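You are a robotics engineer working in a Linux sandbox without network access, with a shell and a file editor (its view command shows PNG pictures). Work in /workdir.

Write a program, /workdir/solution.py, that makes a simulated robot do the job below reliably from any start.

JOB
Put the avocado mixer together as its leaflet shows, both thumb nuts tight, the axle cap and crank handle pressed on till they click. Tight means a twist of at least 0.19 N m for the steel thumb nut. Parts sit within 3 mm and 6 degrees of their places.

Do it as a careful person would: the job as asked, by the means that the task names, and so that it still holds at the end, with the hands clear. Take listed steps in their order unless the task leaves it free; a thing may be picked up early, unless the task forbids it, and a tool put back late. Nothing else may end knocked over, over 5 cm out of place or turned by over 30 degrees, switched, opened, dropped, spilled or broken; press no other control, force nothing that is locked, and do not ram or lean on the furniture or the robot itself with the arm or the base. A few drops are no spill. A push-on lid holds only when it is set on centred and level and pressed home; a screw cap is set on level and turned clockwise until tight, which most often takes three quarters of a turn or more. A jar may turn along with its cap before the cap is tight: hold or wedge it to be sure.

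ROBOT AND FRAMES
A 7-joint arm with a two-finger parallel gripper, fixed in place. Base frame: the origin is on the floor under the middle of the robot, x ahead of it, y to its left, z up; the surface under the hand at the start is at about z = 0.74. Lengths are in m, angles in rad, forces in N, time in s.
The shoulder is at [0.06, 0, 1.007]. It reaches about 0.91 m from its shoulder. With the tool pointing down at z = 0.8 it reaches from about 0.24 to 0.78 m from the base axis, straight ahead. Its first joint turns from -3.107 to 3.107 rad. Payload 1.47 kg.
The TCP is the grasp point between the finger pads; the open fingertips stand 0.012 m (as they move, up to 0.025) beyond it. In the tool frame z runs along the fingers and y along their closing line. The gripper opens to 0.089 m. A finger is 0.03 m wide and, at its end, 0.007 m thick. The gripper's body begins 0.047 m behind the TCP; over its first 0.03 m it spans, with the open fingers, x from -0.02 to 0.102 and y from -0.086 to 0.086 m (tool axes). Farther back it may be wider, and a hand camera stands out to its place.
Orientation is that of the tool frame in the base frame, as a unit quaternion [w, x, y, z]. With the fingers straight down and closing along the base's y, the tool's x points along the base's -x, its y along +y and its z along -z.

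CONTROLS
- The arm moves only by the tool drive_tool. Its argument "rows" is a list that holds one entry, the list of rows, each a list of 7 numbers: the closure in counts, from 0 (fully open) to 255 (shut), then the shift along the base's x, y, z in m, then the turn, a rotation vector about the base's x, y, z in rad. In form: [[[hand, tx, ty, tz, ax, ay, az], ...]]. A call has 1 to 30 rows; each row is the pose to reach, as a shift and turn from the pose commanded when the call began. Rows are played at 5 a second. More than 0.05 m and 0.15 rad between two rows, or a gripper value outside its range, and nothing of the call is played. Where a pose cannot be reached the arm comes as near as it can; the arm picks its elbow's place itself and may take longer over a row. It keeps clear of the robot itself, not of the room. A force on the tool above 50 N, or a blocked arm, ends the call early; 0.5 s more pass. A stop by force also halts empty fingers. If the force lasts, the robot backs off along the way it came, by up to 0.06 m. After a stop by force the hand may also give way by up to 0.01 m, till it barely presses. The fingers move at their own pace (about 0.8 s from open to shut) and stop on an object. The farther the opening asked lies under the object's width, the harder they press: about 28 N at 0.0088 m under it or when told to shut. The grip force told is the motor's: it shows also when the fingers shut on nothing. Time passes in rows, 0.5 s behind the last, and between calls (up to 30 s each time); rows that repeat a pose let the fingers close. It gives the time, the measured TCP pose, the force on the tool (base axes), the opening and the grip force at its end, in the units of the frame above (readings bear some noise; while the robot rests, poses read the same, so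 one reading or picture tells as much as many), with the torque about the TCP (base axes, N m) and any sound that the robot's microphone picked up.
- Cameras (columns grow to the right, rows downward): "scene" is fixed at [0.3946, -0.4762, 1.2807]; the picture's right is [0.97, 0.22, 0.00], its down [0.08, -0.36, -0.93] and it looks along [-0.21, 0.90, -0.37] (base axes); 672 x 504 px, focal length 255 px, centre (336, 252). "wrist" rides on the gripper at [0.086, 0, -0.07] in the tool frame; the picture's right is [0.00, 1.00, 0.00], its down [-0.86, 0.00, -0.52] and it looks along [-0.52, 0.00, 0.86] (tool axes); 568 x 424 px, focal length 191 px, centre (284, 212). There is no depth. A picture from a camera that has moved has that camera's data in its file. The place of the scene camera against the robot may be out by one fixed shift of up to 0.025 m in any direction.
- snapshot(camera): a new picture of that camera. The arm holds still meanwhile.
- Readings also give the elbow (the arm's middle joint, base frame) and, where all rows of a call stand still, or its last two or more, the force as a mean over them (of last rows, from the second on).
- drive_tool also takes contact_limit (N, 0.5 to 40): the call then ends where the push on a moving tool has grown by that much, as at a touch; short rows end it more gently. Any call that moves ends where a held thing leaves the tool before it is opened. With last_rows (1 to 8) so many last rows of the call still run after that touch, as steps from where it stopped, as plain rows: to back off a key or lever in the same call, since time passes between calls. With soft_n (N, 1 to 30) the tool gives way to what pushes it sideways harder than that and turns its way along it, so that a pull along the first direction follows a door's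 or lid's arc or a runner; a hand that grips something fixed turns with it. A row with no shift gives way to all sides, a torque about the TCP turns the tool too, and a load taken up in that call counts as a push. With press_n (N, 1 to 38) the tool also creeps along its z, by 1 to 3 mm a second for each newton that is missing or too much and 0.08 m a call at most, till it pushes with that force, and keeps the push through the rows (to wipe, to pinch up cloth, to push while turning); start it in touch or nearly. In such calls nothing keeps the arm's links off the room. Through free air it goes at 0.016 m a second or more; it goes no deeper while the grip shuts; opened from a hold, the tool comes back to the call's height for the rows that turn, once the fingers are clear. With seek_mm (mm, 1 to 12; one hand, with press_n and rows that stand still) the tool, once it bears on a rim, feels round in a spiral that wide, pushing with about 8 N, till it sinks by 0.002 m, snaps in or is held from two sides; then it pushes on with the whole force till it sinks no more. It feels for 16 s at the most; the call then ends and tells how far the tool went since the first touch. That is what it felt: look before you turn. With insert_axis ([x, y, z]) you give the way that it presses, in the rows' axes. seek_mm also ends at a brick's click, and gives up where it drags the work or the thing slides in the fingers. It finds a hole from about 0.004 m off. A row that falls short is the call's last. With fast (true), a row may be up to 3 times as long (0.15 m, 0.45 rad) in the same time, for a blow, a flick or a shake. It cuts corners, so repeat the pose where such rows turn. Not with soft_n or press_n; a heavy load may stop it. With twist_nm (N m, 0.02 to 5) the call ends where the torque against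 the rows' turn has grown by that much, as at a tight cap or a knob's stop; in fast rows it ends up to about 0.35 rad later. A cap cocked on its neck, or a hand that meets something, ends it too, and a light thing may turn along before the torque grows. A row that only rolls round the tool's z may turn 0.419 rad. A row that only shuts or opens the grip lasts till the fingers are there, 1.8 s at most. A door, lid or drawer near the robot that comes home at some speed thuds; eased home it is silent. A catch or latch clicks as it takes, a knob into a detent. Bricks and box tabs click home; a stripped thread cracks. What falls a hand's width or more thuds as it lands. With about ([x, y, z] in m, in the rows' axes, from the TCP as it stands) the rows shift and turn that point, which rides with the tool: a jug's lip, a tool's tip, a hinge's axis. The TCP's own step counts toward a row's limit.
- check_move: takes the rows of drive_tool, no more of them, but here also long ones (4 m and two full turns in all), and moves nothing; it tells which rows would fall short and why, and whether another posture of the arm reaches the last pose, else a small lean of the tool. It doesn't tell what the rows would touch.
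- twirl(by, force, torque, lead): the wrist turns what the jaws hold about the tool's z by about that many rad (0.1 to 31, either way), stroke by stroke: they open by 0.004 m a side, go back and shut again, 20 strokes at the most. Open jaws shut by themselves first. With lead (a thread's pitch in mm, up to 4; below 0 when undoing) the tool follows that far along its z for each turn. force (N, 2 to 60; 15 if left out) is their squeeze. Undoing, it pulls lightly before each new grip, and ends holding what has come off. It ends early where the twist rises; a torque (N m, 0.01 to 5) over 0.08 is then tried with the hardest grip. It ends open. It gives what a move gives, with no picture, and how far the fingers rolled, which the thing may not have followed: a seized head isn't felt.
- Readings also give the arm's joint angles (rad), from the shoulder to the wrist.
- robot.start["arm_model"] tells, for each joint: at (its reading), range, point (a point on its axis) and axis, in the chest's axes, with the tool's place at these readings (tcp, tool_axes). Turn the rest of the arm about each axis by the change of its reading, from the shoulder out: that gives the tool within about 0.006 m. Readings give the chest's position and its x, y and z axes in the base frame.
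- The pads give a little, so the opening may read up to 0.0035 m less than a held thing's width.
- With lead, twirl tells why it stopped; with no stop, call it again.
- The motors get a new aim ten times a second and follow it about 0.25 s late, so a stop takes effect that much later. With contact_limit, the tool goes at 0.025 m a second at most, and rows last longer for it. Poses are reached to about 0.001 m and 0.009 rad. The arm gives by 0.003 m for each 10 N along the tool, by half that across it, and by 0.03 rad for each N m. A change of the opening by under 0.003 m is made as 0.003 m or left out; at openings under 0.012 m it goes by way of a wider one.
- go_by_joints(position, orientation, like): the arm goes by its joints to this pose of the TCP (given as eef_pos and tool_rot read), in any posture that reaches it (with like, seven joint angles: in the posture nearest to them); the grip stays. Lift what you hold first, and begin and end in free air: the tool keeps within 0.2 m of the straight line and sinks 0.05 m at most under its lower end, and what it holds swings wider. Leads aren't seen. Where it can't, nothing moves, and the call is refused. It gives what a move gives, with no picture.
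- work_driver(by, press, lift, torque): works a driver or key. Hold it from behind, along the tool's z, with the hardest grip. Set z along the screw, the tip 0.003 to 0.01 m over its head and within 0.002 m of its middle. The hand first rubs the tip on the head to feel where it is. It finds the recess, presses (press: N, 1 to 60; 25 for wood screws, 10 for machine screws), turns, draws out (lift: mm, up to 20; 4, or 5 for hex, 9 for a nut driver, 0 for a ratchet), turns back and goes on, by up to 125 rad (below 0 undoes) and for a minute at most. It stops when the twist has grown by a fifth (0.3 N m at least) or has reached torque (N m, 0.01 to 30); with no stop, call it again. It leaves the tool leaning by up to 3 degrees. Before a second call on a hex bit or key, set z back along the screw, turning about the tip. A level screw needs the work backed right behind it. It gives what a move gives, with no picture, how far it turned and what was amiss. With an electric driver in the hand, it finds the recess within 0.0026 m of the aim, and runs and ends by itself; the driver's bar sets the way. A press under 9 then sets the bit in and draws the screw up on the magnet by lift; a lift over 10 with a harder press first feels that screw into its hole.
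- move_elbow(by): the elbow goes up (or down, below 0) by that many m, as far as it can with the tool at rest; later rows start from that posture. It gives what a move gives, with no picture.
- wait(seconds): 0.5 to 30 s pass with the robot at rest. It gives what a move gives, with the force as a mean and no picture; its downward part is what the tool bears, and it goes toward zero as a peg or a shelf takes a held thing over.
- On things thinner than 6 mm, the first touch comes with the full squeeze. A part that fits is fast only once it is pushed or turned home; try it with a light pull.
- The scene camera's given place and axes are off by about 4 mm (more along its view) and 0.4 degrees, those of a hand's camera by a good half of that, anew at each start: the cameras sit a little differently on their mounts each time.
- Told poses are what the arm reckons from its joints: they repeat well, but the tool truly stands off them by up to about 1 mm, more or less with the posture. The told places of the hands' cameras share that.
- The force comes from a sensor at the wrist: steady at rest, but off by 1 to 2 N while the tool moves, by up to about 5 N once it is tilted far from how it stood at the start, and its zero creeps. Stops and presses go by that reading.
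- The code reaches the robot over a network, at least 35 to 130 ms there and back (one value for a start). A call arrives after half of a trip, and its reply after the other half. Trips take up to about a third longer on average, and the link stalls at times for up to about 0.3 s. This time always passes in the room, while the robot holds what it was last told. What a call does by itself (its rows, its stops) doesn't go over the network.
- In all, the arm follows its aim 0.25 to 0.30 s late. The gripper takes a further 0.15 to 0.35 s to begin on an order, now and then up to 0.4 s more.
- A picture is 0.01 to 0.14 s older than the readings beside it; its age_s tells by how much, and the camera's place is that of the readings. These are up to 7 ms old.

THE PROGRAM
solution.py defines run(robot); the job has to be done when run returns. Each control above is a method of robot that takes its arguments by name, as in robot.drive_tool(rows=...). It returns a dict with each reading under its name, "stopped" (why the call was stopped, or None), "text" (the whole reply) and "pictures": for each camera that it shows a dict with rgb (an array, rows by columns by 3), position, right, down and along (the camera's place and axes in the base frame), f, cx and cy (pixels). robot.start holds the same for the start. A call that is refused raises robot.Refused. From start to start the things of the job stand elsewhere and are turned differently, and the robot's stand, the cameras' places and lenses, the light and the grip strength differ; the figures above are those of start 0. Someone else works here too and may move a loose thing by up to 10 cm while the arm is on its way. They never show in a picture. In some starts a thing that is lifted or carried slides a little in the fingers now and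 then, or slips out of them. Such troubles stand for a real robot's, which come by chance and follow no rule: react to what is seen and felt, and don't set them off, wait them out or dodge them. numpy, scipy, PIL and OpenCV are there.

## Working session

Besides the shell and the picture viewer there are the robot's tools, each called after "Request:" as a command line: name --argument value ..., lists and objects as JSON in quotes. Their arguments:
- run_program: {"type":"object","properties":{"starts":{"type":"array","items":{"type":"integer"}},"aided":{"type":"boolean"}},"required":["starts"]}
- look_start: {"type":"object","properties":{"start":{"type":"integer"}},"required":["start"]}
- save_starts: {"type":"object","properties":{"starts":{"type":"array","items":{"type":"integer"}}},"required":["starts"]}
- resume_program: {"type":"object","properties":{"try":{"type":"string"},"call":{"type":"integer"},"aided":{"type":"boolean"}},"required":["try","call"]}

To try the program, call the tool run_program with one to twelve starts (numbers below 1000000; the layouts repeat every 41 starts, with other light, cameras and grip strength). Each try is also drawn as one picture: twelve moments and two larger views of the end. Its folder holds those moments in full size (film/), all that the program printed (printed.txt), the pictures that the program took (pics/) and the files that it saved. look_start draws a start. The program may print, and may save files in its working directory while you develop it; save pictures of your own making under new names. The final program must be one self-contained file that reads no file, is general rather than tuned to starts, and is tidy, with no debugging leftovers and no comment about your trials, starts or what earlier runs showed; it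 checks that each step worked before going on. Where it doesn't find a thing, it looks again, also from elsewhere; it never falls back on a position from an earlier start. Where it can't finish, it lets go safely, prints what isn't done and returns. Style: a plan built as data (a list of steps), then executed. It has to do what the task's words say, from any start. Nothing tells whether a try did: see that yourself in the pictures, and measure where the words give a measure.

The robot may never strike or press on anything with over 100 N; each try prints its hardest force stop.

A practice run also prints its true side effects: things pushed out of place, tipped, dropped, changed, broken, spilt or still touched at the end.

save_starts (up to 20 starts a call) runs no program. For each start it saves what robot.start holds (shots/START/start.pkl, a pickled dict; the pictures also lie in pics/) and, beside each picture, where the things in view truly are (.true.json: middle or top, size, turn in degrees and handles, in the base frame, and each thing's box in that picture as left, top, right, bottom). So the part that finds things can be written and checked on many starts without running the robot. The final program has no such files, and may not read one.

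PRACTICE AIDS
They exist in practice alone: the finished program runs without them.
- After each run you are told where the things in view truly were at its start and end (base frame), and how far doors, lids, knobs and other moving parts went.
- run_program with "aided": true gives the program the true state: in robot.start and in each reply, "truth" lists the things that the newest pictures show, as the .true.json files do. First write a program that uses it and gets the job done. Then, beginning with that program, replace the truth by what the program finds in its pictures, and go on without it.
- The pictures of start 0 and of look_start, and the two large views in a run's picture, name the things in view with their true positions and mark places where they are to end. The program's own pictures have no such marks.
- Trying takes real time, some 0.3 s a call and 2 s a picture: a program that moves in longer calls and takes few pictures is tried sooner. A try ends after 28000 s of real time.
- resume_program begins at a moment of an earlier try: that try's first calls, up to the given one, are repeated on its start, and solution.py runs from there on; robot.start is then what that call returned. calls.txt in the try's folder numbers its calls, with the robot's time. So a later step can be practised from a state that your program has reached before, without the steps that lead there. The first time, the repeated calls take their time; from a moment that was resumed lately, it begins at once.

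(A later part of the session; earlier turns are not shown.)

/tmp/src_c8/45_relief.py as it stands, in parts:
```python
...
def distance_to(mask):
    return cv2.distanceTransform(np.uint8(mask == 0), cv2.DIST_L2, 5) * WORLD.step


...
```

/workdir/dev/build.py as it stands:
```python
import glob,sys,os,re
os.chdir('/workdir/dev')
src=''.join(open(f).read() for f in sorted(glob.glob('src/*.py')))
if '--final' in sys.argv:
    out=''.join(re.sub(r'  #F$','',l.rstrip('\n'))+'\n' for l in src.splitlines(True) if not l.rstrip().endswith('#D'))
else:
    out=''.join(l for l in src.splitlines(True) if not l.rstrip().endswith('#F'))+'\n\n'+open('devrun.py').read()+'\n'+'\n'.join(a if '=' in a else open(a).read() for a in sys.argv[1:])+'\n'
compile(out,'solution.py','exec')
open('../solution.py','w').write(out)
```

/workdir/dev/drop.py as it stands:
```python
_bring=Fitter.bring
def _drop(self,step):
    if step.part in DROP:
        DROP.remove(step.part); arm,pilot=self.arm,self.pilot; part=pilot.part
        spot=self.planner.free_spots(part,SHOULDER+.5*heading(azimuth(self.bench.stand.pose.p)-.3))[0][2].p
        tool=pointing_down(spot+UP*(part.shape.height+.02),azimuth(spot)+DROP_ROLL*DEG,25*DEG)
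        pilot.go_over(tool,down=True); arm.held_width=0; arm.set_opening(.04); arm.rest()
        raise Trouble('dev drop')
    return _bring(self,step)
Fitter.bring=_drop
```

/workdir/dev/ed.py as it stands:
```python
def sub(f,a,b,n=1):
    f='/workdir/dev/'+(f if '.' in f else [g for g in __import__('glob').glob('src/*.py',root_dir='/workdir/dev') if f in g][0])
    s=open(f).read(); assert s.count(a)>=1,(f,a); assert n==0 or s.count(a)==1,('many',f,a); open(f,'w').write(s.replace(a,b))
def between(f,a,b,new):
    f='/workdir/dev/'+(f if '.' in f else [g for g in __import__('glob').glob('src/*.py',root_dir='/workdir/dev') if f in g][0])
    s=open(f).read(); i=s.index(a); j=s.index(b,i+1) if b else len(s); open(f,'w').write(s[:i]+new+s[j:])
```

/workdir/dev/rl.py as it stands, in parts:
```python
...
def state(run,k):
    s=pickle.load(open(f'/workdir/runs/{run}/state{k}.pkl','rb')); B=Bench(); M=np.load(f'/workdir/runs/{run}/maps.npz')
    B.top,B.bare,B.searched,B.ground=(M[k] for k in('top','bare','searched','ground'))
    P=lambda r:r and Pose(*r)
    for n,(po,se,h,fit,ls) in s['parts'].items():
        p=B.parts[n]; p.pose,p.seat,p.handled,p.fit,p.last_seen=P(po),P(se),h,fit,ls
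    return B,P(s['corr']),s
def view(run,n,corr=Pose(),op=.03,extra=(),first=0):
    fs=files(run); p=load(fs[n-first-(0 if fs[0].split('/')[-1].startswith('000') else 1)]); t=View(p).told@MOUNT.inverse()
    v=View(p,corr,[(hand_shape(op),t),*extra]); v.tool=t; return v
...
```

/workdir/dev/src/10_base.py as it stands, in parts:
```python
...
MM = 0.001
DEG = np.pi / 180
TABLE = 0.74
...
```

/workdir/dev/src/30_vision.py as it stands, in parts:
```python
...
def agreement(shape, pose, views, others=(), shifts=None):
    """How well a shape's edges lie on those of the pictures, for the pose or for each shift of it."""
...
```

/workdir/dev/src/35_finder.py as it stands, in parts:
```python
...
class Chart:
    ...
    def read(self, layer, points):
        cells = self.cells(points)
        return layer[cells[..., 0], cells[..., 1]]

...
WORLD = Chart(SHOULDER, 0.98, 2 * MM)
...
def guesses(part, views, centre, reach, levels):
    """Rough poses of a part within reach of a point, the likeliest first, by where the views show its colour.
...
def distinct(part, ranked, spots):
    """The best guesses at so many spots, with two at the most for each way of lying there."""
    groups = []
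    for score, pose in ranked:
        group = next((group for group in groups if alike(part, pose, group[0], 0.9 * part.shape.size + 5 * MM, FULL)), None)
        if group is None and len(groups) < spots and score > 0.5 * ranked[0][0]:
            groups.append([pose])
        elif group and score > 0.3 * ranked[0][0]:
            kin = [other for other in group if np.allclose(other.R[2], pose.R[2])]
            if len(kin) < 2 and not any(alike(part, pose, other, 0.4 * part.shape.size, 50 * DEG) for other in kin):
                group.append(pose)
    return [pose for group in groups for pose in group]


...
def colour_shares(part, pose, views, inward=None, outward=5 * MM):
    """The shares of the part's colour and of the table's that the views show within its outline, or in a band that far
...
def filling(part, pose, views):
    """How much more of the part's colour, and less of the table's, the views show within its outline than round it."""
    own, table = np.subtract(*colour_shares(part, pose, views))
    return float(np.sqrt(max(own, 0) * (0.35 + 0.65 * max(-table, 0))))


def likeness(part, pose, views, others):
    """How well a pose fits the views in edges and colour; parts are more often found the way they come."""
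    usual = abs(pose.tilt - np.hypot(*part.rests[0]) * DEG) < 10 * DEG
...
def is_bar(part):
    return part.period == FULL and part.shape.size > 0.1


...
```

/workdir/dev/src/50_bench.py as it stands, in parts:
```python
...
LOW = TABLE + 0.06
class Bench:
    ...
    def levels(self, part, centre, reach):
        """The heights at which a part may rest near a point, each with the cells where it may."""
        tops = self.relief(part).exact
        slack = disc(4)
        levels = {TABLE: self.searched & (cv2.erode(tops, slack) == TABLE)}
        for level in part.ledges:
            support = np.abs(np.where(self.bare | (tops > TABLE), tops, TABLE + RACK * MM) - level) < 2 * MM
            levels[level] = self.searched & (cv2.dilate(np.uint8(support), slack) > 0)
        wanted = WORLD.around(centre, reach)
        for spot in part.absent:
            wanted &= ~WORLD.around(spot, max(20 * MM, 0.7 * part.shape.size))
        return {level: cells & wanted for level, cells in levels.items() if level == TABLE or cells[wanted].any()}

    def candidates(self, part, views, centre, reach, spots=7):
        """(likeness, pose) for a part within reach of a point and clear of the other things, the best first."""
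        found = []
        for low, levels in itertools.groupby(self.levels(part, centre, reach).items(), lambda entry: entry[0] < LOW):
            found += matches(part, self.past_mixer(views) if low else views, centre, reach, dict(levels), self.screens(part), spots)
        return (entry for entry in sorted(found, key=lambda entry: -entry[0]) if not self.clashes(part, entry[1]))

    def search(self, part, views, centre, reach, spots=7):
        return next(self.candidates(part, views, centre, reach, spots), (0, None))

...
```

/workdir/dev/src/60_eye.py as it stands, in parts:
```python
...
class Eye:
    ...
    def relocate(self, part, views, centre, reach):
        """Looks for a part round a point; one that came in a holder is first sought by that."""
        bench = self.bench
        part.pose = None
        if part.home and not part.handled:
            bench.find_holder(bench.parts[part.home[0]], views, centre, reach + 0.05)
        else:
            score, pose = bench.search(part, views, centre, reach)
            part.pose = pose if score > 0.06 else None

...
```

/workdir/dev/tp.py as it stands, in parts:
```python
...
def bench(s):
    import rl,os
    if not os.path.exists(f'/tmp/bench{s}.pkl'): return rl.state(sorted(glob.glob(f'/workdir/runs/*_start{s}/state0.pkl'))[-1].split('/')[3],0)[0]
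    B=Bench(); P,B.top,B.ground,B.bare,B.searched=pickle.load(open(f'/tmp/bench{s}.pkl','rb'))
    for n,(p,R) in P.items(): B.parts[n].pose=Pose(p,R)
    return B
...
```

```bash
cd /workdir/runs/034_start29; sed -n '/dev drop/,$p' log.txt | grep -v "search\|stand jump\|stayed\|plan .* inf\|there?" | cut -c1-150 | head -30; cd ../../dev; sed -n '/^class Arm/,$p' src/40_arm.py
```

```text
  TROUBLE dev drop
   located c289 p86 [ 0.658 -0.308  0.744] r 0.67 fit 0.48 ERR [175.5  -5.   -0. ] tilt 90/90
   plan short axle 31 12.6 pitch 90 8 [ 0.   0.  42.5] roll -57 -81
  TROUBLE the fingers met something on their way down
   located c297 p89 [ 0.662 -0.298  0.744] r 0.67 fit 0.49 ERR [178.7   5.   -0. ] tilt 90/90
   plan short axle 31 13.1 pitch -90 8 [ 0.   0.  42.5] roll 121 99
     >> 299 out of reach, approached as far as the arm can row 1
  TROUBLE the fingers met something on their way down
   located c310 p94 [ 0.664 -0.336  0.744] r 0.69 fit 0.46 ERR [181.4 -33.4   0. ] tilt 90/90
   plan short axle 31 15.8 pitch 90 8 [ 0.   0.  42.5] roll -57 -81
  TROUBLE the fingers met something on their way down
   located c318 p97 [ 0.675 -0.335  0.744] r 0.70 fit 0.44 ERR [192.3 -32.   -0. ] tilt 90/90
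   plan short axle 31 16.8 pitch -90 8 [ 0.   0.  42.5] roll 122 99
  TROUBLE the fingers met something on their way down
   located c330 p102 [ 0.677 -0.305  0.744] r 0.69 fit 0.48 ERR [194.   -2.3  -0. ] tilt 90/90
   plan short axle 13 18.5 pitch -45 8 [ 0.   0.  43.8] roll -64 -76
   picked w 0.0 [-0.4 -0.  -0.1] [ 0.9  0.  -1.3]
  TROUBLE the fingers did not close on it as they should
   located c340 p105 [ 0.698 -0.303  0.744] r 0.71 fit 0.47 ERR [ 2.146e+02 -1.000e-01 -0.000e+00] tilt 90/90
   plan short axle 31 18.4 pitch -125 8 [ 0.   0.  49.6] roll 116 -72
  TROUBLE the fingers met something on their way down
   located c352 p110 [ 0.706 -0.293  0.744] r 0.71 fit 0.51 ERR [223.3   9.6  -0. ] tilt 90/90
   plan short axle 31 20.0 pitch 90 8 [ 0.   0.  40.5] roll -67 -82
  TROUBLE the fingers met something on their way down
class Arm:
    """Drives the tool to absolute poses and keeps track of the pose last commanded."""

    def __init__(self, robot):
        self.robot = robot
        self.closure = self.settled = self.held_width = 0
        self.clicked = False
        self.read(robot.start)
        self.aim = self.here

    def read(self, reply):
        w, x, y, z = reply["tool_rot"]
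        self.reply, self.stop = reply, str(reply.get("stopped") or "")
        self.here = Pose(reply["eef_pos"], Rotation.from_quat([x, y, z, w]).as_matrix())
        self.opening = reply["gripper_width"]
        self.force = np.array(reply.get("mean force", reply["wrist_force"]))
        self.torque = np.array(reply["ft_torque"])
        self.clicked |= any(sound in str(reply.get("heard")) for sound in ("snap", "click"))
        return reply

    def play(self, poses, **options):
        """Plays poses as rows. Returns whether all of them were reached."""
        for first in range(0, len(poses), 30):
            chunk, start = poses[first:first + 30], self.aim
            rows = [[self.closure, *map(float, pose.p - start.p), *map(float, turn_vector(pose.R @ start.R.T))]
                    for pose in chunk]
            reply = self.read(self.robot.drive_tool(rows=[rows], **options))
            self.aim = chunk[-1]
            ended = bool(self.stop or "short by" in reply["text"] or "press_n" in options)
            if ended:
                self.aim = self.stopped_at([start, *chunk]) if "row's line" in self.stop else self.here
                self.settled = 0
            self.check_grip()
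            if ended:
                return False
        return True

    def check_grip(self):
        if self.held_width and "left the tool" in self.stop:
            self.opening = self.robot.wait(seconds=1.0)["gripper_width"]
        if self.opening < self.held_width - 2.5 * MM:
            self.held_width = 0
            raise Trouble("it slipped out of the fingers")

    def stopped_at(self, path):
        nearest = []
        for a, b in zip(path, path[1:]):
            way = np.r_[b.p - a.p, 0.05 * turn_vector(b.R @ a.R.T)]
            gone = np.r_[self.here.p - a.p, 0.05 * turn_vector(self.here.R @ a.R.T)]
            share = np.clip(gone @ way / max(way @ way, 1e-12), 0, 1)
            nearest.append((np.linalg.norm(gone - share * way), a.towards(b, share)))
        return min(nearest, key=lambda entry: entry[0])[1]

    def follow(self, poses):
        """A move through free air. Its end tells more of the commanded pose, which is in doubt after a stop."""
        if not self.play(poses):
            if self.stop:
                raise Trouble(f"the arm was {self.stop}")
            if np.linalg.norm(self.here.p - poses[-1].p) > 4 * MM or self.here.angle_to(poses[-1]) > 0.05:
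                raise OutOfReach("the arm did not get there")
        self.settled += 1
        slack = np.linalg.norm(self.here.p - self.aim.p) > 2 * MM or self.here.angle_to(self.aim) > 0.015
        self.aim = self.aim.towards(self.here, 0.7 if slack else max(0.12, 1 / (self.settled + 1)))

    def move(self, *poses):
        self.follow(through([self.aim, *poses]))

    def touch(self, goal, force, via=()):
        """Goes towards the goal until the push grows by that force. Returns whether it got there."""
        return self.play(through([self.aim, *via, goal], 5 * MM, 0.05), contact_limit=force)

    def lift(self, height):
        """Straight up, gently. Returns whether the hand came free."""
        goal = within_reach(self.aim.shifted(UP * height))
        return any(self.touch(goal, 12) or not self.stop for _ in range(3))

    def push(self, force, zero):
        """One step towards pressing down with that force and none to the side."""
        load = self.force - zero
        step = 0.8 * flat(load) / SIDE_STIFFNESS - UP * (force - load[2]) / DOWN_STIFFNESS
        self.play([self.aim.shifted(step / 2)] + [self.aim.shifted(step)] * 4)

    def order_opening(self, opening):
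        """The fingers will go to that opening with the next move."""
        self.closure = int(np.clip(round((89.5 * MM - opening) / (0.353 * MM)), 0, 255))
        self.opening, self.held_width = opening, 0

    def set_opening(self, opening):
        self.order_opening(opening)
        self.play([self.aim])

    def rest(self, seconds=0.5):
        self.read(self.robot.wait(seconds=seconds))
        return self.force

    def unwind(self, angle):
        """Rolls the hand away from the end of the last joint's range."""
        last = self.reply["joint angles"][6]
        if abs(last) > 2:
            self.play(line(self.aim, self.aim.turned(-self.aim.axis * np.sign(last) * angle)))

    def reset_posture(self):
        """Rises high over the table and takes the usual posture there."""
        for _ in range(6):
            if self.play(through([self.aim, *climb(self.aim, CEILING)])):
                outward = float(np.clip(azimuth(self.aim.p), -90 * DEG, 90 * DEG))
                goal = pointing_down(at_height(SHOULDER + 0.42 * heading(outward), CEILING), outward)
                self.read(self.robot.go_by_joints(position=goal.p.tolist(), like=[outward, -0.3, 0, 1.8, 0, 1.6, 0],
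                                                  orientation=np.roll(Rotation.from_matrix(goal.R).as_quat(), 1).tolist()))
                self.aim, self.settled = self.here, 0
                return self.check_grip()
            self.unwind(0.3)

    def raise_elbow(self):
        if abs(self.reply["joint angles"][2]) > 0.5:
            try:
                self.read(self.robot.move_elbow(by=0.2))
            except self.robot.Refused:
                pass
```

```bash
cd /workdir/dev; cat > p4.py <<'E'
from rl import *
run='034_start29'
B,c,s=state(run,5); p=B.parts['short axle']; p.handled=True; p.pose=None
for q in ((.658,-.308),(.662,-.298),(.664,-.336),(.675,-.335),(.677,-.305),(.698,-.303),(.483,-.303)):
    q=np.array([*q,0]); print('X',q[:2],'ground %.0f'%((WORLD.read(B.ground,q)-TABLE)/MM),'from bare %.0f'%(WORLD.read(distance_to(B.bare),q)/MM))
first=s['pics']; print('X',first)
for ks in ((83,84),(85,86)):
    V=[view(run,k,c,0.04,first=first) for k in ks]
    for sc,po in itertools.islice(B.candidates(p,V,np.array([.52,-.3,0]),.2),4):
        print('X',ks,'%.2f'%sc,po(p.shape.middle).round(3),'%.0f'%(po.tilt/DEG),'agree %.2f'%agreement(p.shape,po,V),colour_shares(p,po,V).round(2).tolist())
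E
python p4.py | grep '^X'
```

```text
X [ 0.658 -0.308] ground 65 from bare 0
X [ 0.662 -0.298] ground 15 from bare 4
X [ 0.664 -0.336] ground 65 from bare 4
X [ 0.675 -0.335] ground 65 from bare 16
X [ 0.677 -0.305] ground 65 from bare 19
X [ 0.698 -0.303] ground 65 from bare 30
X [ 0.483 -0.303] ground 0 from bare 0
X 79
X (83, 84) 0.30 [ 0.662 -0.277  0.759] 91 agree 0.50 [[0.97, 0.03], [0.43, 0.5]]
X (83, 84) 0.28 [ 0.358 -0.195  0.744] 90 agree 0.24 [[0.48, 0.01], [0.43, 0.18]]
X (83, 84) 0.28 [ 0.359 -0.199  0.744] 90 agree 0.23 [[0.46, 0.0], [0.38, 0.14]]
X (83, 84) 0.27 [ 0.653 -0.281  0.759] 88 agree 0.36 [[0.68, 0.28], [0.23, 0.74]]
X (85, 86) 0.36 [ 0.481 -0.301  0.742] 92 agree 0.48 [[0.72, 0.25], [0.04, 0.96]]
X (85, 86) 0.35 [ 0.483 -0.302  0.744] 89 agree 0.49 [[0.69, 0.28], [0.04, 0.97]]
X (85, 86) 0.32 [ 0.658 -0.299  0.744] 89 agree 0.56 [[0.96, 0.02], [0.42, 0.44]]
X (85, 86) 0.28 [ 0.59  -0.174  0.868] 94 agree 0.34 [[0.88, 0.01], [0.39, 0.28]]
```

```bash
cd /workdir/dev; cat > e_tmp.py <<'E'
from ed import *
sub('bench','''        wanted = WORLD.around(centre, reach)
''','''        wanted = WORLD.around(centre, reach)
        if part.handled:
            wanted &= cv2.dilate(self.ground, slack) < LOW
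''')
sub('finder','''    """How much more of the part's colour, and less of the table's, the views show within its outline than round it."""
    own, table = np.subtract(*colour_shares(part, pose, views))
    return float(np.sqrt(max(own, 0) * (0.35 + 0.65 * max(-table, 0))))
''','''    """How much more of the part's colour, and less of the table's, the views show within its outline than round it.
    A fallen steel part has to stand out on all sides, as the edge of any pale thing would pass for it."""
    inside, around = colour_shares(part, pose, views)
    own, table = inside - around
    doubt = around[0] if part.handled and part.colour == "steel" and not is_bar(part) else 0
    return float(np.sqrt(max(own, 0) * (0.35 + 0.65 * max(-table, 0))) * (1 - doubt))
''')
E
python e_tmp.py; rm e_tmp.py; cat >> p4.py <<'E'
V=[view(run,k,c,0.04,first=first) for k in (83,84)]
G=guesses(p,V,np.array([.52,-.3,0]),.2,{TABLE:B.levels(p,np.array([.52,-.3,0]),.2)[TABLE]})
print('X',[('%.2f'%g[0],g[1](p.shape.middle)[:2].round(3).tolist()) for g in G if np.linalg.norm(g[1](p.shape.middle)[:2]-(.483,-.303))<.03][:3],'%.2f'%G[0][0])
cv2.imwrite('/tmp/a.png',np.hstack([v.smooth[...,::-1] for v in V]))
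E
python p4.py | grep '^X' | tail -9
```

```text
X (83, 84) 0.18 [ 0.653 -0.281  0.759] 88 agree 0.36 [[0.68, 0.28], [0.23, 0.74]]
X (83, 84) 0.17 [ 0.662 -0.277  0.759] 91 agree 0.50 [[0.97, 0.03], [0.43, 0.5]]
X (83, 84) 0.14 [ 0.528 -0.165  0.833] 86 agree 0.36 [[0.65, 0.03], [0.33, 0.3]]
X (83, 84) 0.11 [ 0.56  -0.204  0.868] 93 agree 0.33 [[0.41, 0.04], [0.16, 0.01]]
X (85, 86) 0.34 [ 0.481 -0.301  0.742] 92 agree 0.48 [[0.72, 0.25], [0.04, 0.96]]
X (85, 86) 0.34 [ 0.483 -0.302  0.744] 89 agree 0.49 [[0.69, 0.28], [0.04, 0.97]]
X (85, 86) 0.17 [ 0.59  -0.174  0.868] 94 agree 0.34 [[0.88, 0.01], [0.39, 0.28]]
X (85, 86) 0.13 [ 0.591 -0.17   0.868] 91 agree 0.33 [[0.86, 0.04], [0.42, 0.22]]
X [('0.33', [0.482, -0.301]), ('0.31', [0.483, -0.299]), ('0.27', [0.48, -0.303])] 0.61[ WARN:0@1.905] global loadsave.cpp:1063 imwrite_ Unsupported depth image for selected encoder is fallbacked to CV_8U.
```

```bash
cd /workdir/dev; cat > e_tmp.py <<'E'
from ed import *
sub('finder','score > 0.5 * ranked[0][0]:','score > min(0.5, 5 / spots) * ranked[0][0]:')
sub('eye','''            score, pose = bench.search(part, views, centre, reach)
            part.pose = pose if score > 0.06''','''            score, pose = bench.search(part, views, centre, reach, spots=20 if part.handled else 7)
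            part.pose = pose if score > 0.06''')
E
python e_tmp.py; rm e_tmp.py; sed -i 's/np.array(\[.52,-.3,0\]),.2),4)/np.array([.52,-.3,0]),.2,20),3)/; /imwrite/d' p4.py; time python p4.py | grep '^X' | tail -7; python build.py STOP=10 'DROP=["short axle","crank axle"]' DROP_ROLL=60 drop.py
```

```text
X (83, 84) 0.18 [ 0.653 -0.281  0.759] 88 agree 0.36 [[0.68, 0.28], [0.23, 0.74]]
X (83, 84) 0.17 [ 0.662 -0.277  0.759] 91 agree 0.50 [[0.97, 0.03], [0.43, 0.5]]
X (83, 84) 0.14 [ 0.528 -0.165  0.833] 86 agree 0.36 [[0.65, 0.03], [0.33, 0.3]]
X (85, 86) 0.34 [ 0.481 -0.301  0.742] 92 agree 0.48 [[0.72, 0.25], [0.04, 0.96]]
X (85, 86) 0.34 [ 0.483 -0.302  0.744] 89 agree 0.49 [[0.69, 0.28], [0.04, 0.97]]
X (85, 86) 0.19 [ 0.658 -0.299  0.744] 89 agree 0.56 [[0.95, 0.02], [0.42, 0.44]]
X [('0.33', [0.482, -0.301]), ('0.31', [0.483, -0.299]), ('0.27', [0.48, -0.303])] 0.61
real	0m3.485s
user	0m2.844s
sys	0m0.074s
```

Request:
resume_program --try "033_start29" --call 268 --aided true

```text
start 29: the program ran to its end; ended at 981 s after 224 calls; force stops 0; side effects: none; picture: runs/035_start29/film.png
truly, at the start (base frame, m): mixer stand middle [0.573, -0.127, 0.831], turned -96.0 degrees; mixer bowl middle [0.687, 0.09, 0.778], turned -23.0 degrees; splash guard middle [0.561, -0.332, 0.751], turned -93.0 degrees; mashing paddle middle [0.418, 0.157, 0.82], turned -90.0 degrees; gear deck middle [0.43, -0.145, 0.761], turned 100.0 degrees; top plate middle [0.373, -0.12, 0.758], turned -80.0 degrees; short axle middle [0.415, -0.319, 0.772], turned -98.0 degrees; crank axle middle [0.408, -0.367, 0.791], turned -98.0 degrees; brass bushing middle [0.537, -0.433, 0.749], turned -3.0 degrees; small gear middle [0.285, -0.048, 0.75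], turned -78.0 degrees; double gear middle [0.285, 0.131, 0.758], turned -166.0 degrees; drive gear middle [0.408, 0.044, 0.768], turned -70.0 degrees; spacer sleeve middle [0.584, -0.444, 0.759], turned -164.0 degrees; spacer sleeve middle [0.482, -0.448, 0.759], turned -108.0 degrees; crank arm middle [0.554, 0.07, 0.755], turned -45.0 degrees; steel thumb nut middle [0.36, -0.474, 0.747], turned -82.0 degrees
truly, at the end (base frame, m): mixer stand middle [0.573, -0.127, 0.831], turned -96.0 degrees; mixer bowl middle [0.573, -0.127, 0.788], turned -103.0 degrees; splash guard middle [0.573, -0.127, 0.831], turned -84.0 degrees; mashing paddle middle [0.573, -0.127, 0.824], turned -50.0 degrees; gear deck middle [0.573, -0.127, 0.858], turned -95.0 degrees; top plate middle [0.373, -0.12, 0.758], turned -80.0 degrees; short axle middle [0.427, -0.224, 0.747], turned -19.0 degrees; crank axle middle [0.408, -0.367, 0.791], turned -98.0 degrees; brass bushing middle [0.573, -0.127, 0.863], turned 6.0 degrees; small gear middle [0.285, -0.048, 0.75], turned -78.0 degrees; double gear middle [0.285, 0.131, 0.758], turned -166.0 degrees; drive gear middle [0.408, 0.044, 0.768], turned -70.0 degrees; spacer sleeve middle [0.584, -0.444, 0.759], turned -164.0 degrees; spacer sleeve middle [0.482, -0.448, 0.759], turned -108.0 degrees; crank arm middle [0.554, 0.07, 0.755], turned -45.0 degrees; steel thumb nut middle [0.36, -0.474, 0.747], turned -82.0 degrees
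[short axle c280]   TROUBLE dev drop
[short axle c296]   TROUBLE it slipped out of the fingers
[short axle c396]   TROUBLE it slipped out of the fingers
[short axle c434]   TROUBLE there is no way to take it to its place
[short axle c442]   TROUBLE the fingers met something on their way down
[short axle c468]   TROUBLE there is no way to take it to its place
[short axle c476]   TROUBLE the fingers met something on their way down
[short axle c489]   TROUBLE the fingers met something on their way down
t=981 calls=492 cpu=127 mem=315M
Stopped at the short axle: the fingers met something on their way down. Not fitted: short axle, crank axle, small gear, double gear, drive gear, first sleeve, second sleeve, top plate, first nut, second nut, crank arm, handle, cap.
```

```bash
cd /workdir/runs/035_start29; sed -n '/dev drop/,$p' log.txt | grep -v "search\|stand jump\|stayed\|plan .* inf\|there?\|twist\|out of reach" | cut -c1-140 | head -48
```

```text
  TROUBLE dev drop
   located c289 p86 [ 0.48  -0.297  0.744] r 0.51 fit 0.45 ERR [-2.2  3.4 -0. ] tilt 90/90
   plan short axle 31 11.4 pitch 55 8 [ 0.   0.  36.9] roll -114 91
   plan short axle 31 6.3 pitch 90 8 [ 0.   0.  40.5] roll -115 -91
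   picked w 6.7 [0.9 0.  0. ] [-0.1 -0.3 -0.3]
  TROUBLE it slipped out of the fingers
   not at short axle [ 0.316 -0.411  0.744] 1
   not at short axle [ 0.306 -0.411  0.743] 2
   not at short axle [ 0.649 -0.132  0.744] 3
   holder axle block ('0.083', [0.41, -0.344]) ('0.010', [0.409, -0.353]) ('0.007', [0.409, -0.353])
   not at short axle [ 0.315 -0.412  0.744] 5
   located c343 p108 [ 0.314 -0.411  0.744] r 0.48 fit 0.44 ERR [-0.9  1.3 -0. ] tilt 90/90
   plan short axle 13 10.1 pitch -45 8 [ 0.   0.  43.8] roll 92 -75
   picked w 7.9 [-0.4  0.  -0. ] [ 0.5 -0.1 -1.4]
   hold 0.39 0.39 [0. 0. 0.] [0. 0. 0.]
   in hand c350 p110 ERR [ 0.2 -0.1 -0.6] tilt 0/2
   gap 9.5 [0.6 0.1] [-0.   0.2  0.6] 
   gap 7.4 [-0. -0.] [-0.3 -0.   0.2] 
     >> 395 the tool went since the first touch [-0.0032, 0.0035, -0.0074]
     >> 395 heard thud
     >> 395 stopped in row 5: the held thing left the tool; the commanded pose is now the measured one
  TROUBLE it slipped out of the fingers
   seated? 0.15 0.10 [0.  0.1 2.4] [ 0.1 -1.3 62.6] tilt 1.3
   seat c401 p112 ERR [141.4  66.4 133.5] tilt 0/96 stand ERR [-2.   1.7  0. ] tilt 0/0 dyaw 0.7
   located c413 p118 [ 0.423 -0.222  0.744] r 0.43 fit 0.50 ERR [-3.5  1.8 -3. ] tilt 90/96
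   holder axle block ('0.062', [0.411, -0.338]) ('0.054', [0.41, -0.344]) ('0.006', [0.41, -0.344])
pulls 0 []
  TROUBLE there is no way to take it to its place
   located c439 p129 [ 0.424 -0.221  0.744] r 0.43 fit 0.52 ERR [-3.   2.5 -3. ] tilt 90/96
   plan short axle 31 9.7 pitch 90 8 [ 0.   0.  44.5] roll 91 -89
  TROUBLE the fingers met something on their way down
   located c447 p132 [ 0.423 -0.222  0.744] r 0.43 fit 0.49 ERR [-3.9  1.9 -3. ] tilt 90/96
   holder axle block ('0.087', [0.411, -0.339]) ('0.018', [0.412, -0.329]) ('0.003', [0.413, -0.034])
pulls 0 []
  TROUBLE there is no way to take it to its place
   located c473 p143 [ 0.424 -0.222  0.744] r 0.43 fit 0.51 ERR [-3.1  2.5 -3. ] tilt 90/96
   plan short axle 31 11.7 pitch -90 8 [ 0.   0.  44.5] roll -90 -87
  TROUBLE the fingers met something on their way down
   located c486 p148 [ 0.424 -0.222  0.744] r 0.43 fit 0.50 ERR [-2.6  2.3 -3. ] tilt 90/96
   plan short axle 31 14.2 pitch 90 8 [ 0.   0.  43.2] roll 91 -89
  TROUBLE the fingers met something on their way down
```

```bash
cd /workdir/dev; ls; wc -l src/*
```

```text
build.py
cal0.pkl
d1.py
d2.py
devrun.py
dimfit.py
drop.py
e1.py
e2.py
e3.py
e4.py
e5.py
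e6.py
e7.py
e8.py
ed.py
ex1.py
fd.py
h1.py
homestat.py
lay.py
leaf.py
m1.py
motion0.py
p1.py
p2.py
p3.py
p4.py
p5.py
p6.py
p7.py
p8.py
p9.py
pv.py
rank1.py
rank2.py
rl.py
seatstat.py
sm.py
src
t1.py
t_b.py
t_inner.py
t_mech.py
t_survey.py
tb.py
tf.py
tp.py
util.py
v1.py
v12.py
v2.py
v3.py
v4.py
v5.py
v6.py
v7.py
v8.py
v9.py
w1.py
w2.py
x_scan.py
x_scan2.py
x_wheel.py
Mast (scene camera's side) at (-.12,+-.16): wrist azimuth limited to 116 deg
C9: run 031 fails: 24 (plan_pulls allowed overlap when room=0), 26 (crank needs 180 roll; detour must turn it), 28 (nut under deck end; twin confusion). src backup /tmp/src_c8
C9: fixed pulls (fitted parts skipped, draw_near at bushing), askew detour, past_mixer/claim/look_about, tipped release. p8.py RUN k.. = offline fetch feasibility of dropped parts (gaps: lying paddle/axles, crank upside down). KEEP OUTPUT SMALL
   123 src/10_base.py
   118 src/20_shapes.py
   178 src/25_parts.py
   202 src/30_vision.py
   225 src/35_finder.py
   246 src/40_arm.py
   121 src/45_relief.py
   143 src/50_bench.py
    53 src/55_pilot.py
   279 src/60_eye.py
   293 src/70_grasp.py
   379 src/80_skills.py
    63 src/90_plan.py
  2423 total
```

```bash
cd /workdir/dev; cat build.py; python build.py; wc -l ../solution.py; ls /workdir; ls /workdir/tries 2>/dev/null | tail -20
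```

```text
import glob,sys,os,re
os.chdir('/workdir/dev')
src=''.join(open(f).read() for f in sorted(glob.glob('src/*.py')))
if '--final' in sys.argv:
    out=''.join(re.sub(r'  #F$','',l.rstrip('\n'))+'\n' for l in src.splitlines(True) if not l.rstrip().endswith('#D'))
else:
    out=''.join(l for l in src.splitlines(True) if not l.rstrip().endswith('#F'))+'\n\n'+open('devrun.py').read()+'\n'+'\n'.join(a if '=' in a else open(a).read() for a in sys.argv[1:])+'\n'
compile(out,'solution.py','exec')
open('../solution.py','w').write(out)
2487 ../solution.py
dev
pics
runs
shots
solution.py
start0
```

```bash
cd /workdir/dev; wc -c src/*; cat src/90_plan.py; cat devrun.py; ls ../runs | tail -12
```

```text
  3120 src/10_base.py
  5530 src/20_shapes.py
  9247 src/25_parts.py
 10804 src/30_vision.py
 12466 src/35_finder.py
 10549 src/40_arm.py
  5489 src/45_relief.py
  7722 src/50_bench.py
  2447 src/55_pilot.py
 16688 src/60_eye.py
 16802 src/70_grasp.py
 17985 src/80_skills.py
  2570 src/90_plan.py
121419 total


# ---------------------------------------------------------------- the leaflet

PLAN = [
    Step("bowl", "stand", (0, 0, 10), 4),
    Step("paddle", "stand", (0, 0, 14), 22),
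    Step("splash guard", "paddle", (0, 0, 66), 74),
    Step("gear deck", "stand", (0, 0, 112), 70),
    Step("bushing", "paddle", (0, 0, 100), 40, finish="press_in", short=7.5, nearer=True),
    Step("short axle", "gear deck", (32, 0, 2), 10),
    Step("crank axle", "gear deck", (64, 0, 1.5), 10),
    Step("small gear", "paddle", (0, 0, 118), 22, keyed=True),
    Step("double gear", "short axle", (0, 0, 10), 43),
    Step("drive gear", "crank axle", (0, 0, 10.5), 81, keyed=True),
    Step("first sleeve", "stand", (-POST, 0, 124), 58),
    Step("second sleeve", "stand", (POST, 0, 124), 58),
    Step("top plate", "stand", (0, 0, 162), 43),
    Step("first nut", "stand", (-POST, 0, 168), 14, finish="screw_on", short=7),
    Step("second nut", "stand", (POST, 0, 168), 14, finish="screw_on", short=7),
    Step("crank arm", "crank axle", (0, 0, 54.5), 37, yaw=180, keyed=True),
    Step("handle", "crank arm", (52, 0, 25.5), 16.5, finish="click_on", short=6),
    Step("cap", "crank axle", (0, 0, 80.5), 10.5, finish="click_on", short=4),
]
TRIES = 8


def attempt(fitter, action, *arguments):
    """Tries an action a few times, freeing the hand after each trouble. Returns the last trouble, or None."""
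    for _ in range(TRIES):
        try:
            return action(*arguments)
        except (Trouble, fitter.arm.robot.Refused) as error:
            trouble = error
            log("  TROUBLE", error)  #D
        for _ in range(2):
            try:
                fitter.recover()
                break
            except (Trouble, fitter.arm.robot.Refused):
                log("  TROUBLE in recover")  #D
                continue
    return trouble


def run(robot):
    fitter = Fitter(robot)
    left = list(PLAN)
    trouble = None if dev_resume(fitter, left) else attempt(fitter, fitter.prepare)  #D
    trouble = attempt(fitter, fitter.prepare)  #F
    for part in [] if trouble else fitter.barred_parts():
        attempt(fitter, fitter.bring_forward, part)
    while left and not trouble:
        dev_step(fitter, left)  #D
        trouble = attempt(fitter, fitter.fit, left[0])
        if not trouble:
            left.pop(0)
    attempt(fitter, fitter.withdraw)
    dev_end(fitter)  #D
    if left:
        print(f"Stopped at the {left[0].part}: {trouble}. Not fitted: {', '.join(step.part for step in left)}.")
    else:
        print("The mixer is put together.")
import pickle,os,time,sys
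import re
SEEN={'text','time_s','eef_pos','tool_rot','wrist_force','ft_torque','gripper_width','gripper_force','joint angles','elbow',"joints allow a turn about the tool's z of",'chest position','chest axes','truth','pictures','taken','mean force'}
SHOTS=open('shots.pkl','wb')
STOP=None
LOG=open('log.txt','w',buffering=1)
DEV={'calls':0,'truth':[],'t':0,'robot':None}
TN={'stand':'mixer stand','bowl':'mixer bowl','paddle':'mashing paddle','bushing':'brass bushing','first sleeve':'spacer sleeve','second sleeve':'spacer sleeve','first nut':'steel thumb nut','second nut':'steel thumb nut','cap':'axle cap','handle':'crank handle'}
def log(*a):
    print(*a,file=LOG)
    if 'TROUBLE' in str(a[0]): print('[%s c%d]'%(DEV.get('part'),DEV['calls']),*[str(x)[:90] for x in a])
def _wrap(robot):
    for name in ('drive_tool','snapshot','wait','move_elbow','go_by_joints'):
        def f(*a,_f=getattr(robot,name),_n=name,**k):
            DEV['calls']+=1; r=_f(*a,**k); DEV['t']=r.get('time_s',DEV['t'])
            if _n=='snapshot': DEV['truth']=r.get('truth',[]); DEV['pics']=DEV.get('pics',0)+1
            if _n=='snapshot': pickle.dump((DEV['pics'],DEV['calls'],DEV['truth']),SHOTS); SHOTS.flush()
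            for key in r:
                if key not in SEEN and not key.startswith('stopped'): log('     >>',DEV['calls'],key,str(r[key])[:100])
            if r.get('stopped') and not any(w in r['stopped'] for w in('as much as was asked','torque grew')): log('     >>',DEV['calls'],r['stopped'][:160])
            return r
        setattr(robot,name,f)
def dev_err(part,pose):
    tr=[t for t in DEV['truth'] if t['name']==TN.get(part.name,part.name)]
    if not tr or pose is None: return ''
    c=pose(part.shape.corners); c=(c.min(0)+c.max(0))/2
    t=min(tr,key=lambda t:np.linalg.norm(c-t['centre']))
    return 'ERR %s tilt %.0f/%s'%(((c-t['centre'])/MM).round(1),pose.tilt/DEG,t.get('tilt'))+(' dyaw %.1f'%(wrap(pose.yaw-t['yaw']*DEG,part.period)/DEG) if part.period else '')
def _after(cls,name,fn):
    old=getattr(cls,name)
    def f(self,*a,**k):
        r=old(self,*a,**k); fn(self,r,*a); return r
    setattr(cls,name,f)
_after(Eye,'locate',lambda s,r,p:log('   located c%d p%d'%(DEV['calls'],DEV['pics']),p.middle.round(3),'r %.2f fit %.2f'%(radius(p.middle),p.fit),dev_err(p,p.pose)))
_after(Eye,'check_hold',lambda s,r:log('   in hand c%d p%d'%(DEV['calls'],DEV['pics']),dev_err(s.pilot.part,s.arm.here@s.pilot.hold)))
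_after(Eye,'seated',lambda s,r,p,seat,v,*_:log('   seat c%d p%d'%(DEV['calls'],DEV['pics']),dev_err(p,seat),'stand',dev_err(s.bench.stand,s.bench.stand.pose)))
_after(Eye,'calibrate',lambda s,r:log('calibration',(s.correction.p/MM).round(2),(turn_vector(s.correction.R)/MM).round(1),'missing',[p.name for p in s.bench.parts.values() if not p.pose]))
def _raw(p): return p and (p.p,p.R)
def _pose(r): return r and Pose(*r)
def dev_step(F,left):
    DEV['part']=left[0].part; B=F.bench; k=len(PLAN)-len(left)
    log('== %d %s call %d t=%.0f cpu=%.0f'%(k,left[0].part,DEV['calls'],DEV['t'],time.process_time()))
    if 'maps' not in DEV: DEV['maps']=1; np.savez_compressed('maps.npz',top=B.top,bare=B.bare,searched=B.searched,ground=B.ground)
    pickle.dump(dict(k=k,calls=DEV['calls'],pics=DEV.get('pics',0),t=DEV['t'],corr=_raw(F.eye.correction),direction=F.eye.direction,closure=F.arm.closure,aim=_raw(F.arm.aim),
        parts={n:(_raw(p.pose),_raw(p.seat),p.handled,p.fit,p.last_seen) for n,p in B.parts.items()}),open(f'state{k}.pkl','wb'))
    if STOP is not None and k>=STOP: raise SystemExit
def dev_resume(F,left):
    robot=F.arm.robot; _wrap(robot)
    if robot.start['time_s']<1: return False
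    import glob
    S=[(pickle.load(open(f,'rb')),f) for f in sorted(glob.glob('/workdir/runs/*/state*.pkl'),key=os.path.getmtime) if int(f.split('/')[3][:3])>17]
    S=[(s,f) for s,f in S if abs(s['t']-robot.start['time_s'])<.35 and np.linalg.norm(s['aim'][0]-F.arm.here.p)<.004]
    s,f=S[-1]; B=F.bench; M=np.load(os.path.dirname(f)+'/maps.npz')
    B.top,B.bare,B.searched,B.ground=(M[k] for k in('top','bare','searched','ground'))
    for n,(po,se,h,fit,ls) in s['parts'].items():
        p=B.parts[n]; p.pose,p.seat,p.handled,p.fit,p.last_seen=_pose(po),_pose(se),h,fit,ls
    F.eye.correction,F.eye.direction,F.arm.closure,F.arm.aim=_pose(s['corr']),s['direction'],s['closure'],_pose(s['aim'])
    DEV.update(calls=s['calls'],pics=s['pics'],t=s['t']); del left[:s['k']]; log('resumed',f); return True
def dev_end(F):
    import resource
    print('t=%.0f calls=%d cpu=%.0f mem=%dM'%(DEV['t'],DEV['calls'],time.process_time(),resource.getrusage(0).ru_maxrss/1024))
031_start22
031_start23
031_start24
031_start25
031_start26
031_start27
031_start28
031_start29
032_start28
033_start29
034_start29
035_start29
```

Request:
resume_program --try "031_start26" --call 650

```text
start 26: the program ran to its end; ended at 1227 s after 111 calls; force stops 0; side effects: none; picture: runs/036_start26/film.png
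truly, at the start (base frame, m): mixer stand middle [0.656, -0.101, 0.831], turned 167.0 degrees; mixer bowl middle [0.521, 0.074, 0.778], turned -91.0 degrees; splash guard middle [0.559, -0.27, 0.751], turned 178.0 degrees; mashing paddle middle [0.396, 0.189, 0.82], turned -93.0 degrees; gear deck middle [0.416, -0.125, 0.761], turned -84.0 degrees; top plate middle [0.342, -0.133, 0.758], turned -84.0 degrees; short axle middle [0.444, -0.297, 0.772], turned -111.0 degrees; crank axle middle [0.427, -0.342, 0.791], turned -111.0 degrees; brass bushing middle [0.374, -0.434, 0.749], turned 113.0 degrees; small gear middle [0.671, 0.063, 0.75], turned 143.0 degrees; double gear middle [0.256, 0.17, 0.758], turned 11.0 degrees; drive gear middle [0.26, -0.136, 0.758], turned -29.0 degrees; spacer sleeve middle [0.361, -0.287, 0.759], turned 39.0 degrees; spacer sleeve middle [0.3, -0.486, 0.759], turned -77.0 degrees; crank arm middle [0.507, 0.189, 0.755], turned -151.0 degrees; steel thumb nut middle [0.321, -0.35, 0.747], turned -108.0 degrees
truly, at the end (base frame, m): mixer stand middle [0.599, -0.097, 0.831], turned 164.0 degrees; mixer bowl middle [0.598, -0.097, 0.788], turned -106.0 degrees; splash guard middle [0.599, -0.096, 0.831], turned -153.0 degrees; mashing paddle middle [0.599, -0.097, 0.824], turned 164.0 degrees; gear deck middle [0.599, -0.097, 0.858], turned 164.0 degrees; top plate middle [0.599, -0.097, 0.905], turned 164.0 degrees; small gear middle [0.599, -0.096, 0.882], turned 43.0 degrees; double gear middle [0.568, -0.087, 0.882], turned -35.0 degrees; drive gear middle [0.538, -0.079, 0.882], turned -10.0 degrees; spacer sleeve middle [0.695, -0.124, 0.883], turned 67.0 degrees; spacer sleeve middle [0.503, -0.069, 0.883], turned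 -33.0 degrees; crank arm middle [0.564, -0.085, 0.928], turned -10.0 degrees; steel thumb nut middle [0.503, -0.07, 0.914], turned -78.0 degrees; steel thumb nut middle [0.695, -0.125, 0.914], turned 29.0 degrees; axle cap middle [0.538, -0.08, 0.943], turned 43.0 degrees; crank handle middle [0.591, -0.089, 0.952], turned 73.0 degrees
t=1227 calls=761 cpu=13 mem=233M
The mixer is put together.
```

Request:
resume_program --try "032_start28" --call 773

```text
start 28: the program ran to its end; ended at 1416 s after 35 calls; force stops 0; side effects: none; picture: runs/037_start28/film.png
truly, at the start (base frame, m): mixer stand middle [0.491, 0.448, 0.831], turned -42.0 degrees; mixer bowl middle [0.385, 0.703, 0.778], turned 61.0 degrees; splash guard middle [0.654, 0.312, 0.751], turned -48.0 degrees; mashing paddle middle [0.22, 0.583, 0.82], turned -45.0 degrees; gear deck middle [0.422, 0.354, 0.761], turned -42.0 degrees; top plate middle [0.372, 0.299, 0.758], turned -42.0 degrees; short axle middle [0.556, 0.262, 0.772], turned -46.0 degrees; crank axle middle [0.59, 0.228, 0.791], turned -46.0 degrees; brass bushing middle [0.534, 0.119, 0.749], turned 27.0 degrees; small gear middle [0.178, 0.456, 0.75], turned -29.0 degrees; double gear middle [0.08, 0.549, 0.758], turned 42.0 degrees; drive gear middle [0.128, 0.494, 0.758], turned 86.0 degrees; spacer sleeve middle [0.733, 0.359, 0.759], turned 133.0 degrees; spacer sleeve middle [0.826, 0.241, 0.759], turned 158.0 degrees; crank arm middle [0.221, 0.392, 0.755], turned 16.0 degrees; steel thumb nut middle [0.459, 0.171, 0.747], turned 76.0 degrees
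truly, at the end (base frame, m): mixer stand middle [0.491, 0.448, 0.831], turned -42.0 degrees; mixer bowl middle [0.492, 0.448, 0.788], turned -101.0 degrees; splash guard middle [0.492, 0.448, 0.831], turned -31.0 degrees; gear deck middle [0.492, 0.448, 0.858], turned -42.0 degrees; top plate middle [0.491, 0.448, 0.905], turned -42.0 degrees; double gear middle [0.515, 0.426, 0.882], turned -80.0 degrees; drive gear middle [0.538, 0.405, 0.882], turned 82.0 degrees; spacer sleeve middle [0.417, 0.515, 0.883], turned -161.0 degrees; steel thumb nut middle [0.566, 0.381, 0.914], turned 36.0 degrees; steel thumb nut middle [0.417, 0.515, 0.914], turned 139.0 degrees; axle cap middle [0.537, 0.405, 0.943], turned 58.0 degrees; crank handle middle [0.493, 0.436, 0.951], turned -56.0 degrees; plate rest middle [0.395, 0.326, 0.747], turned -42.0 degrees; axle holder middle [0.573, 0.245, 0.748], turned -46.0 degrees; peg board middle [0.225, 0.539, 0.754], turned -45.0 degrees
t=1416 calls=808 cpu=3 mem=148M
The mixer is put together.
```

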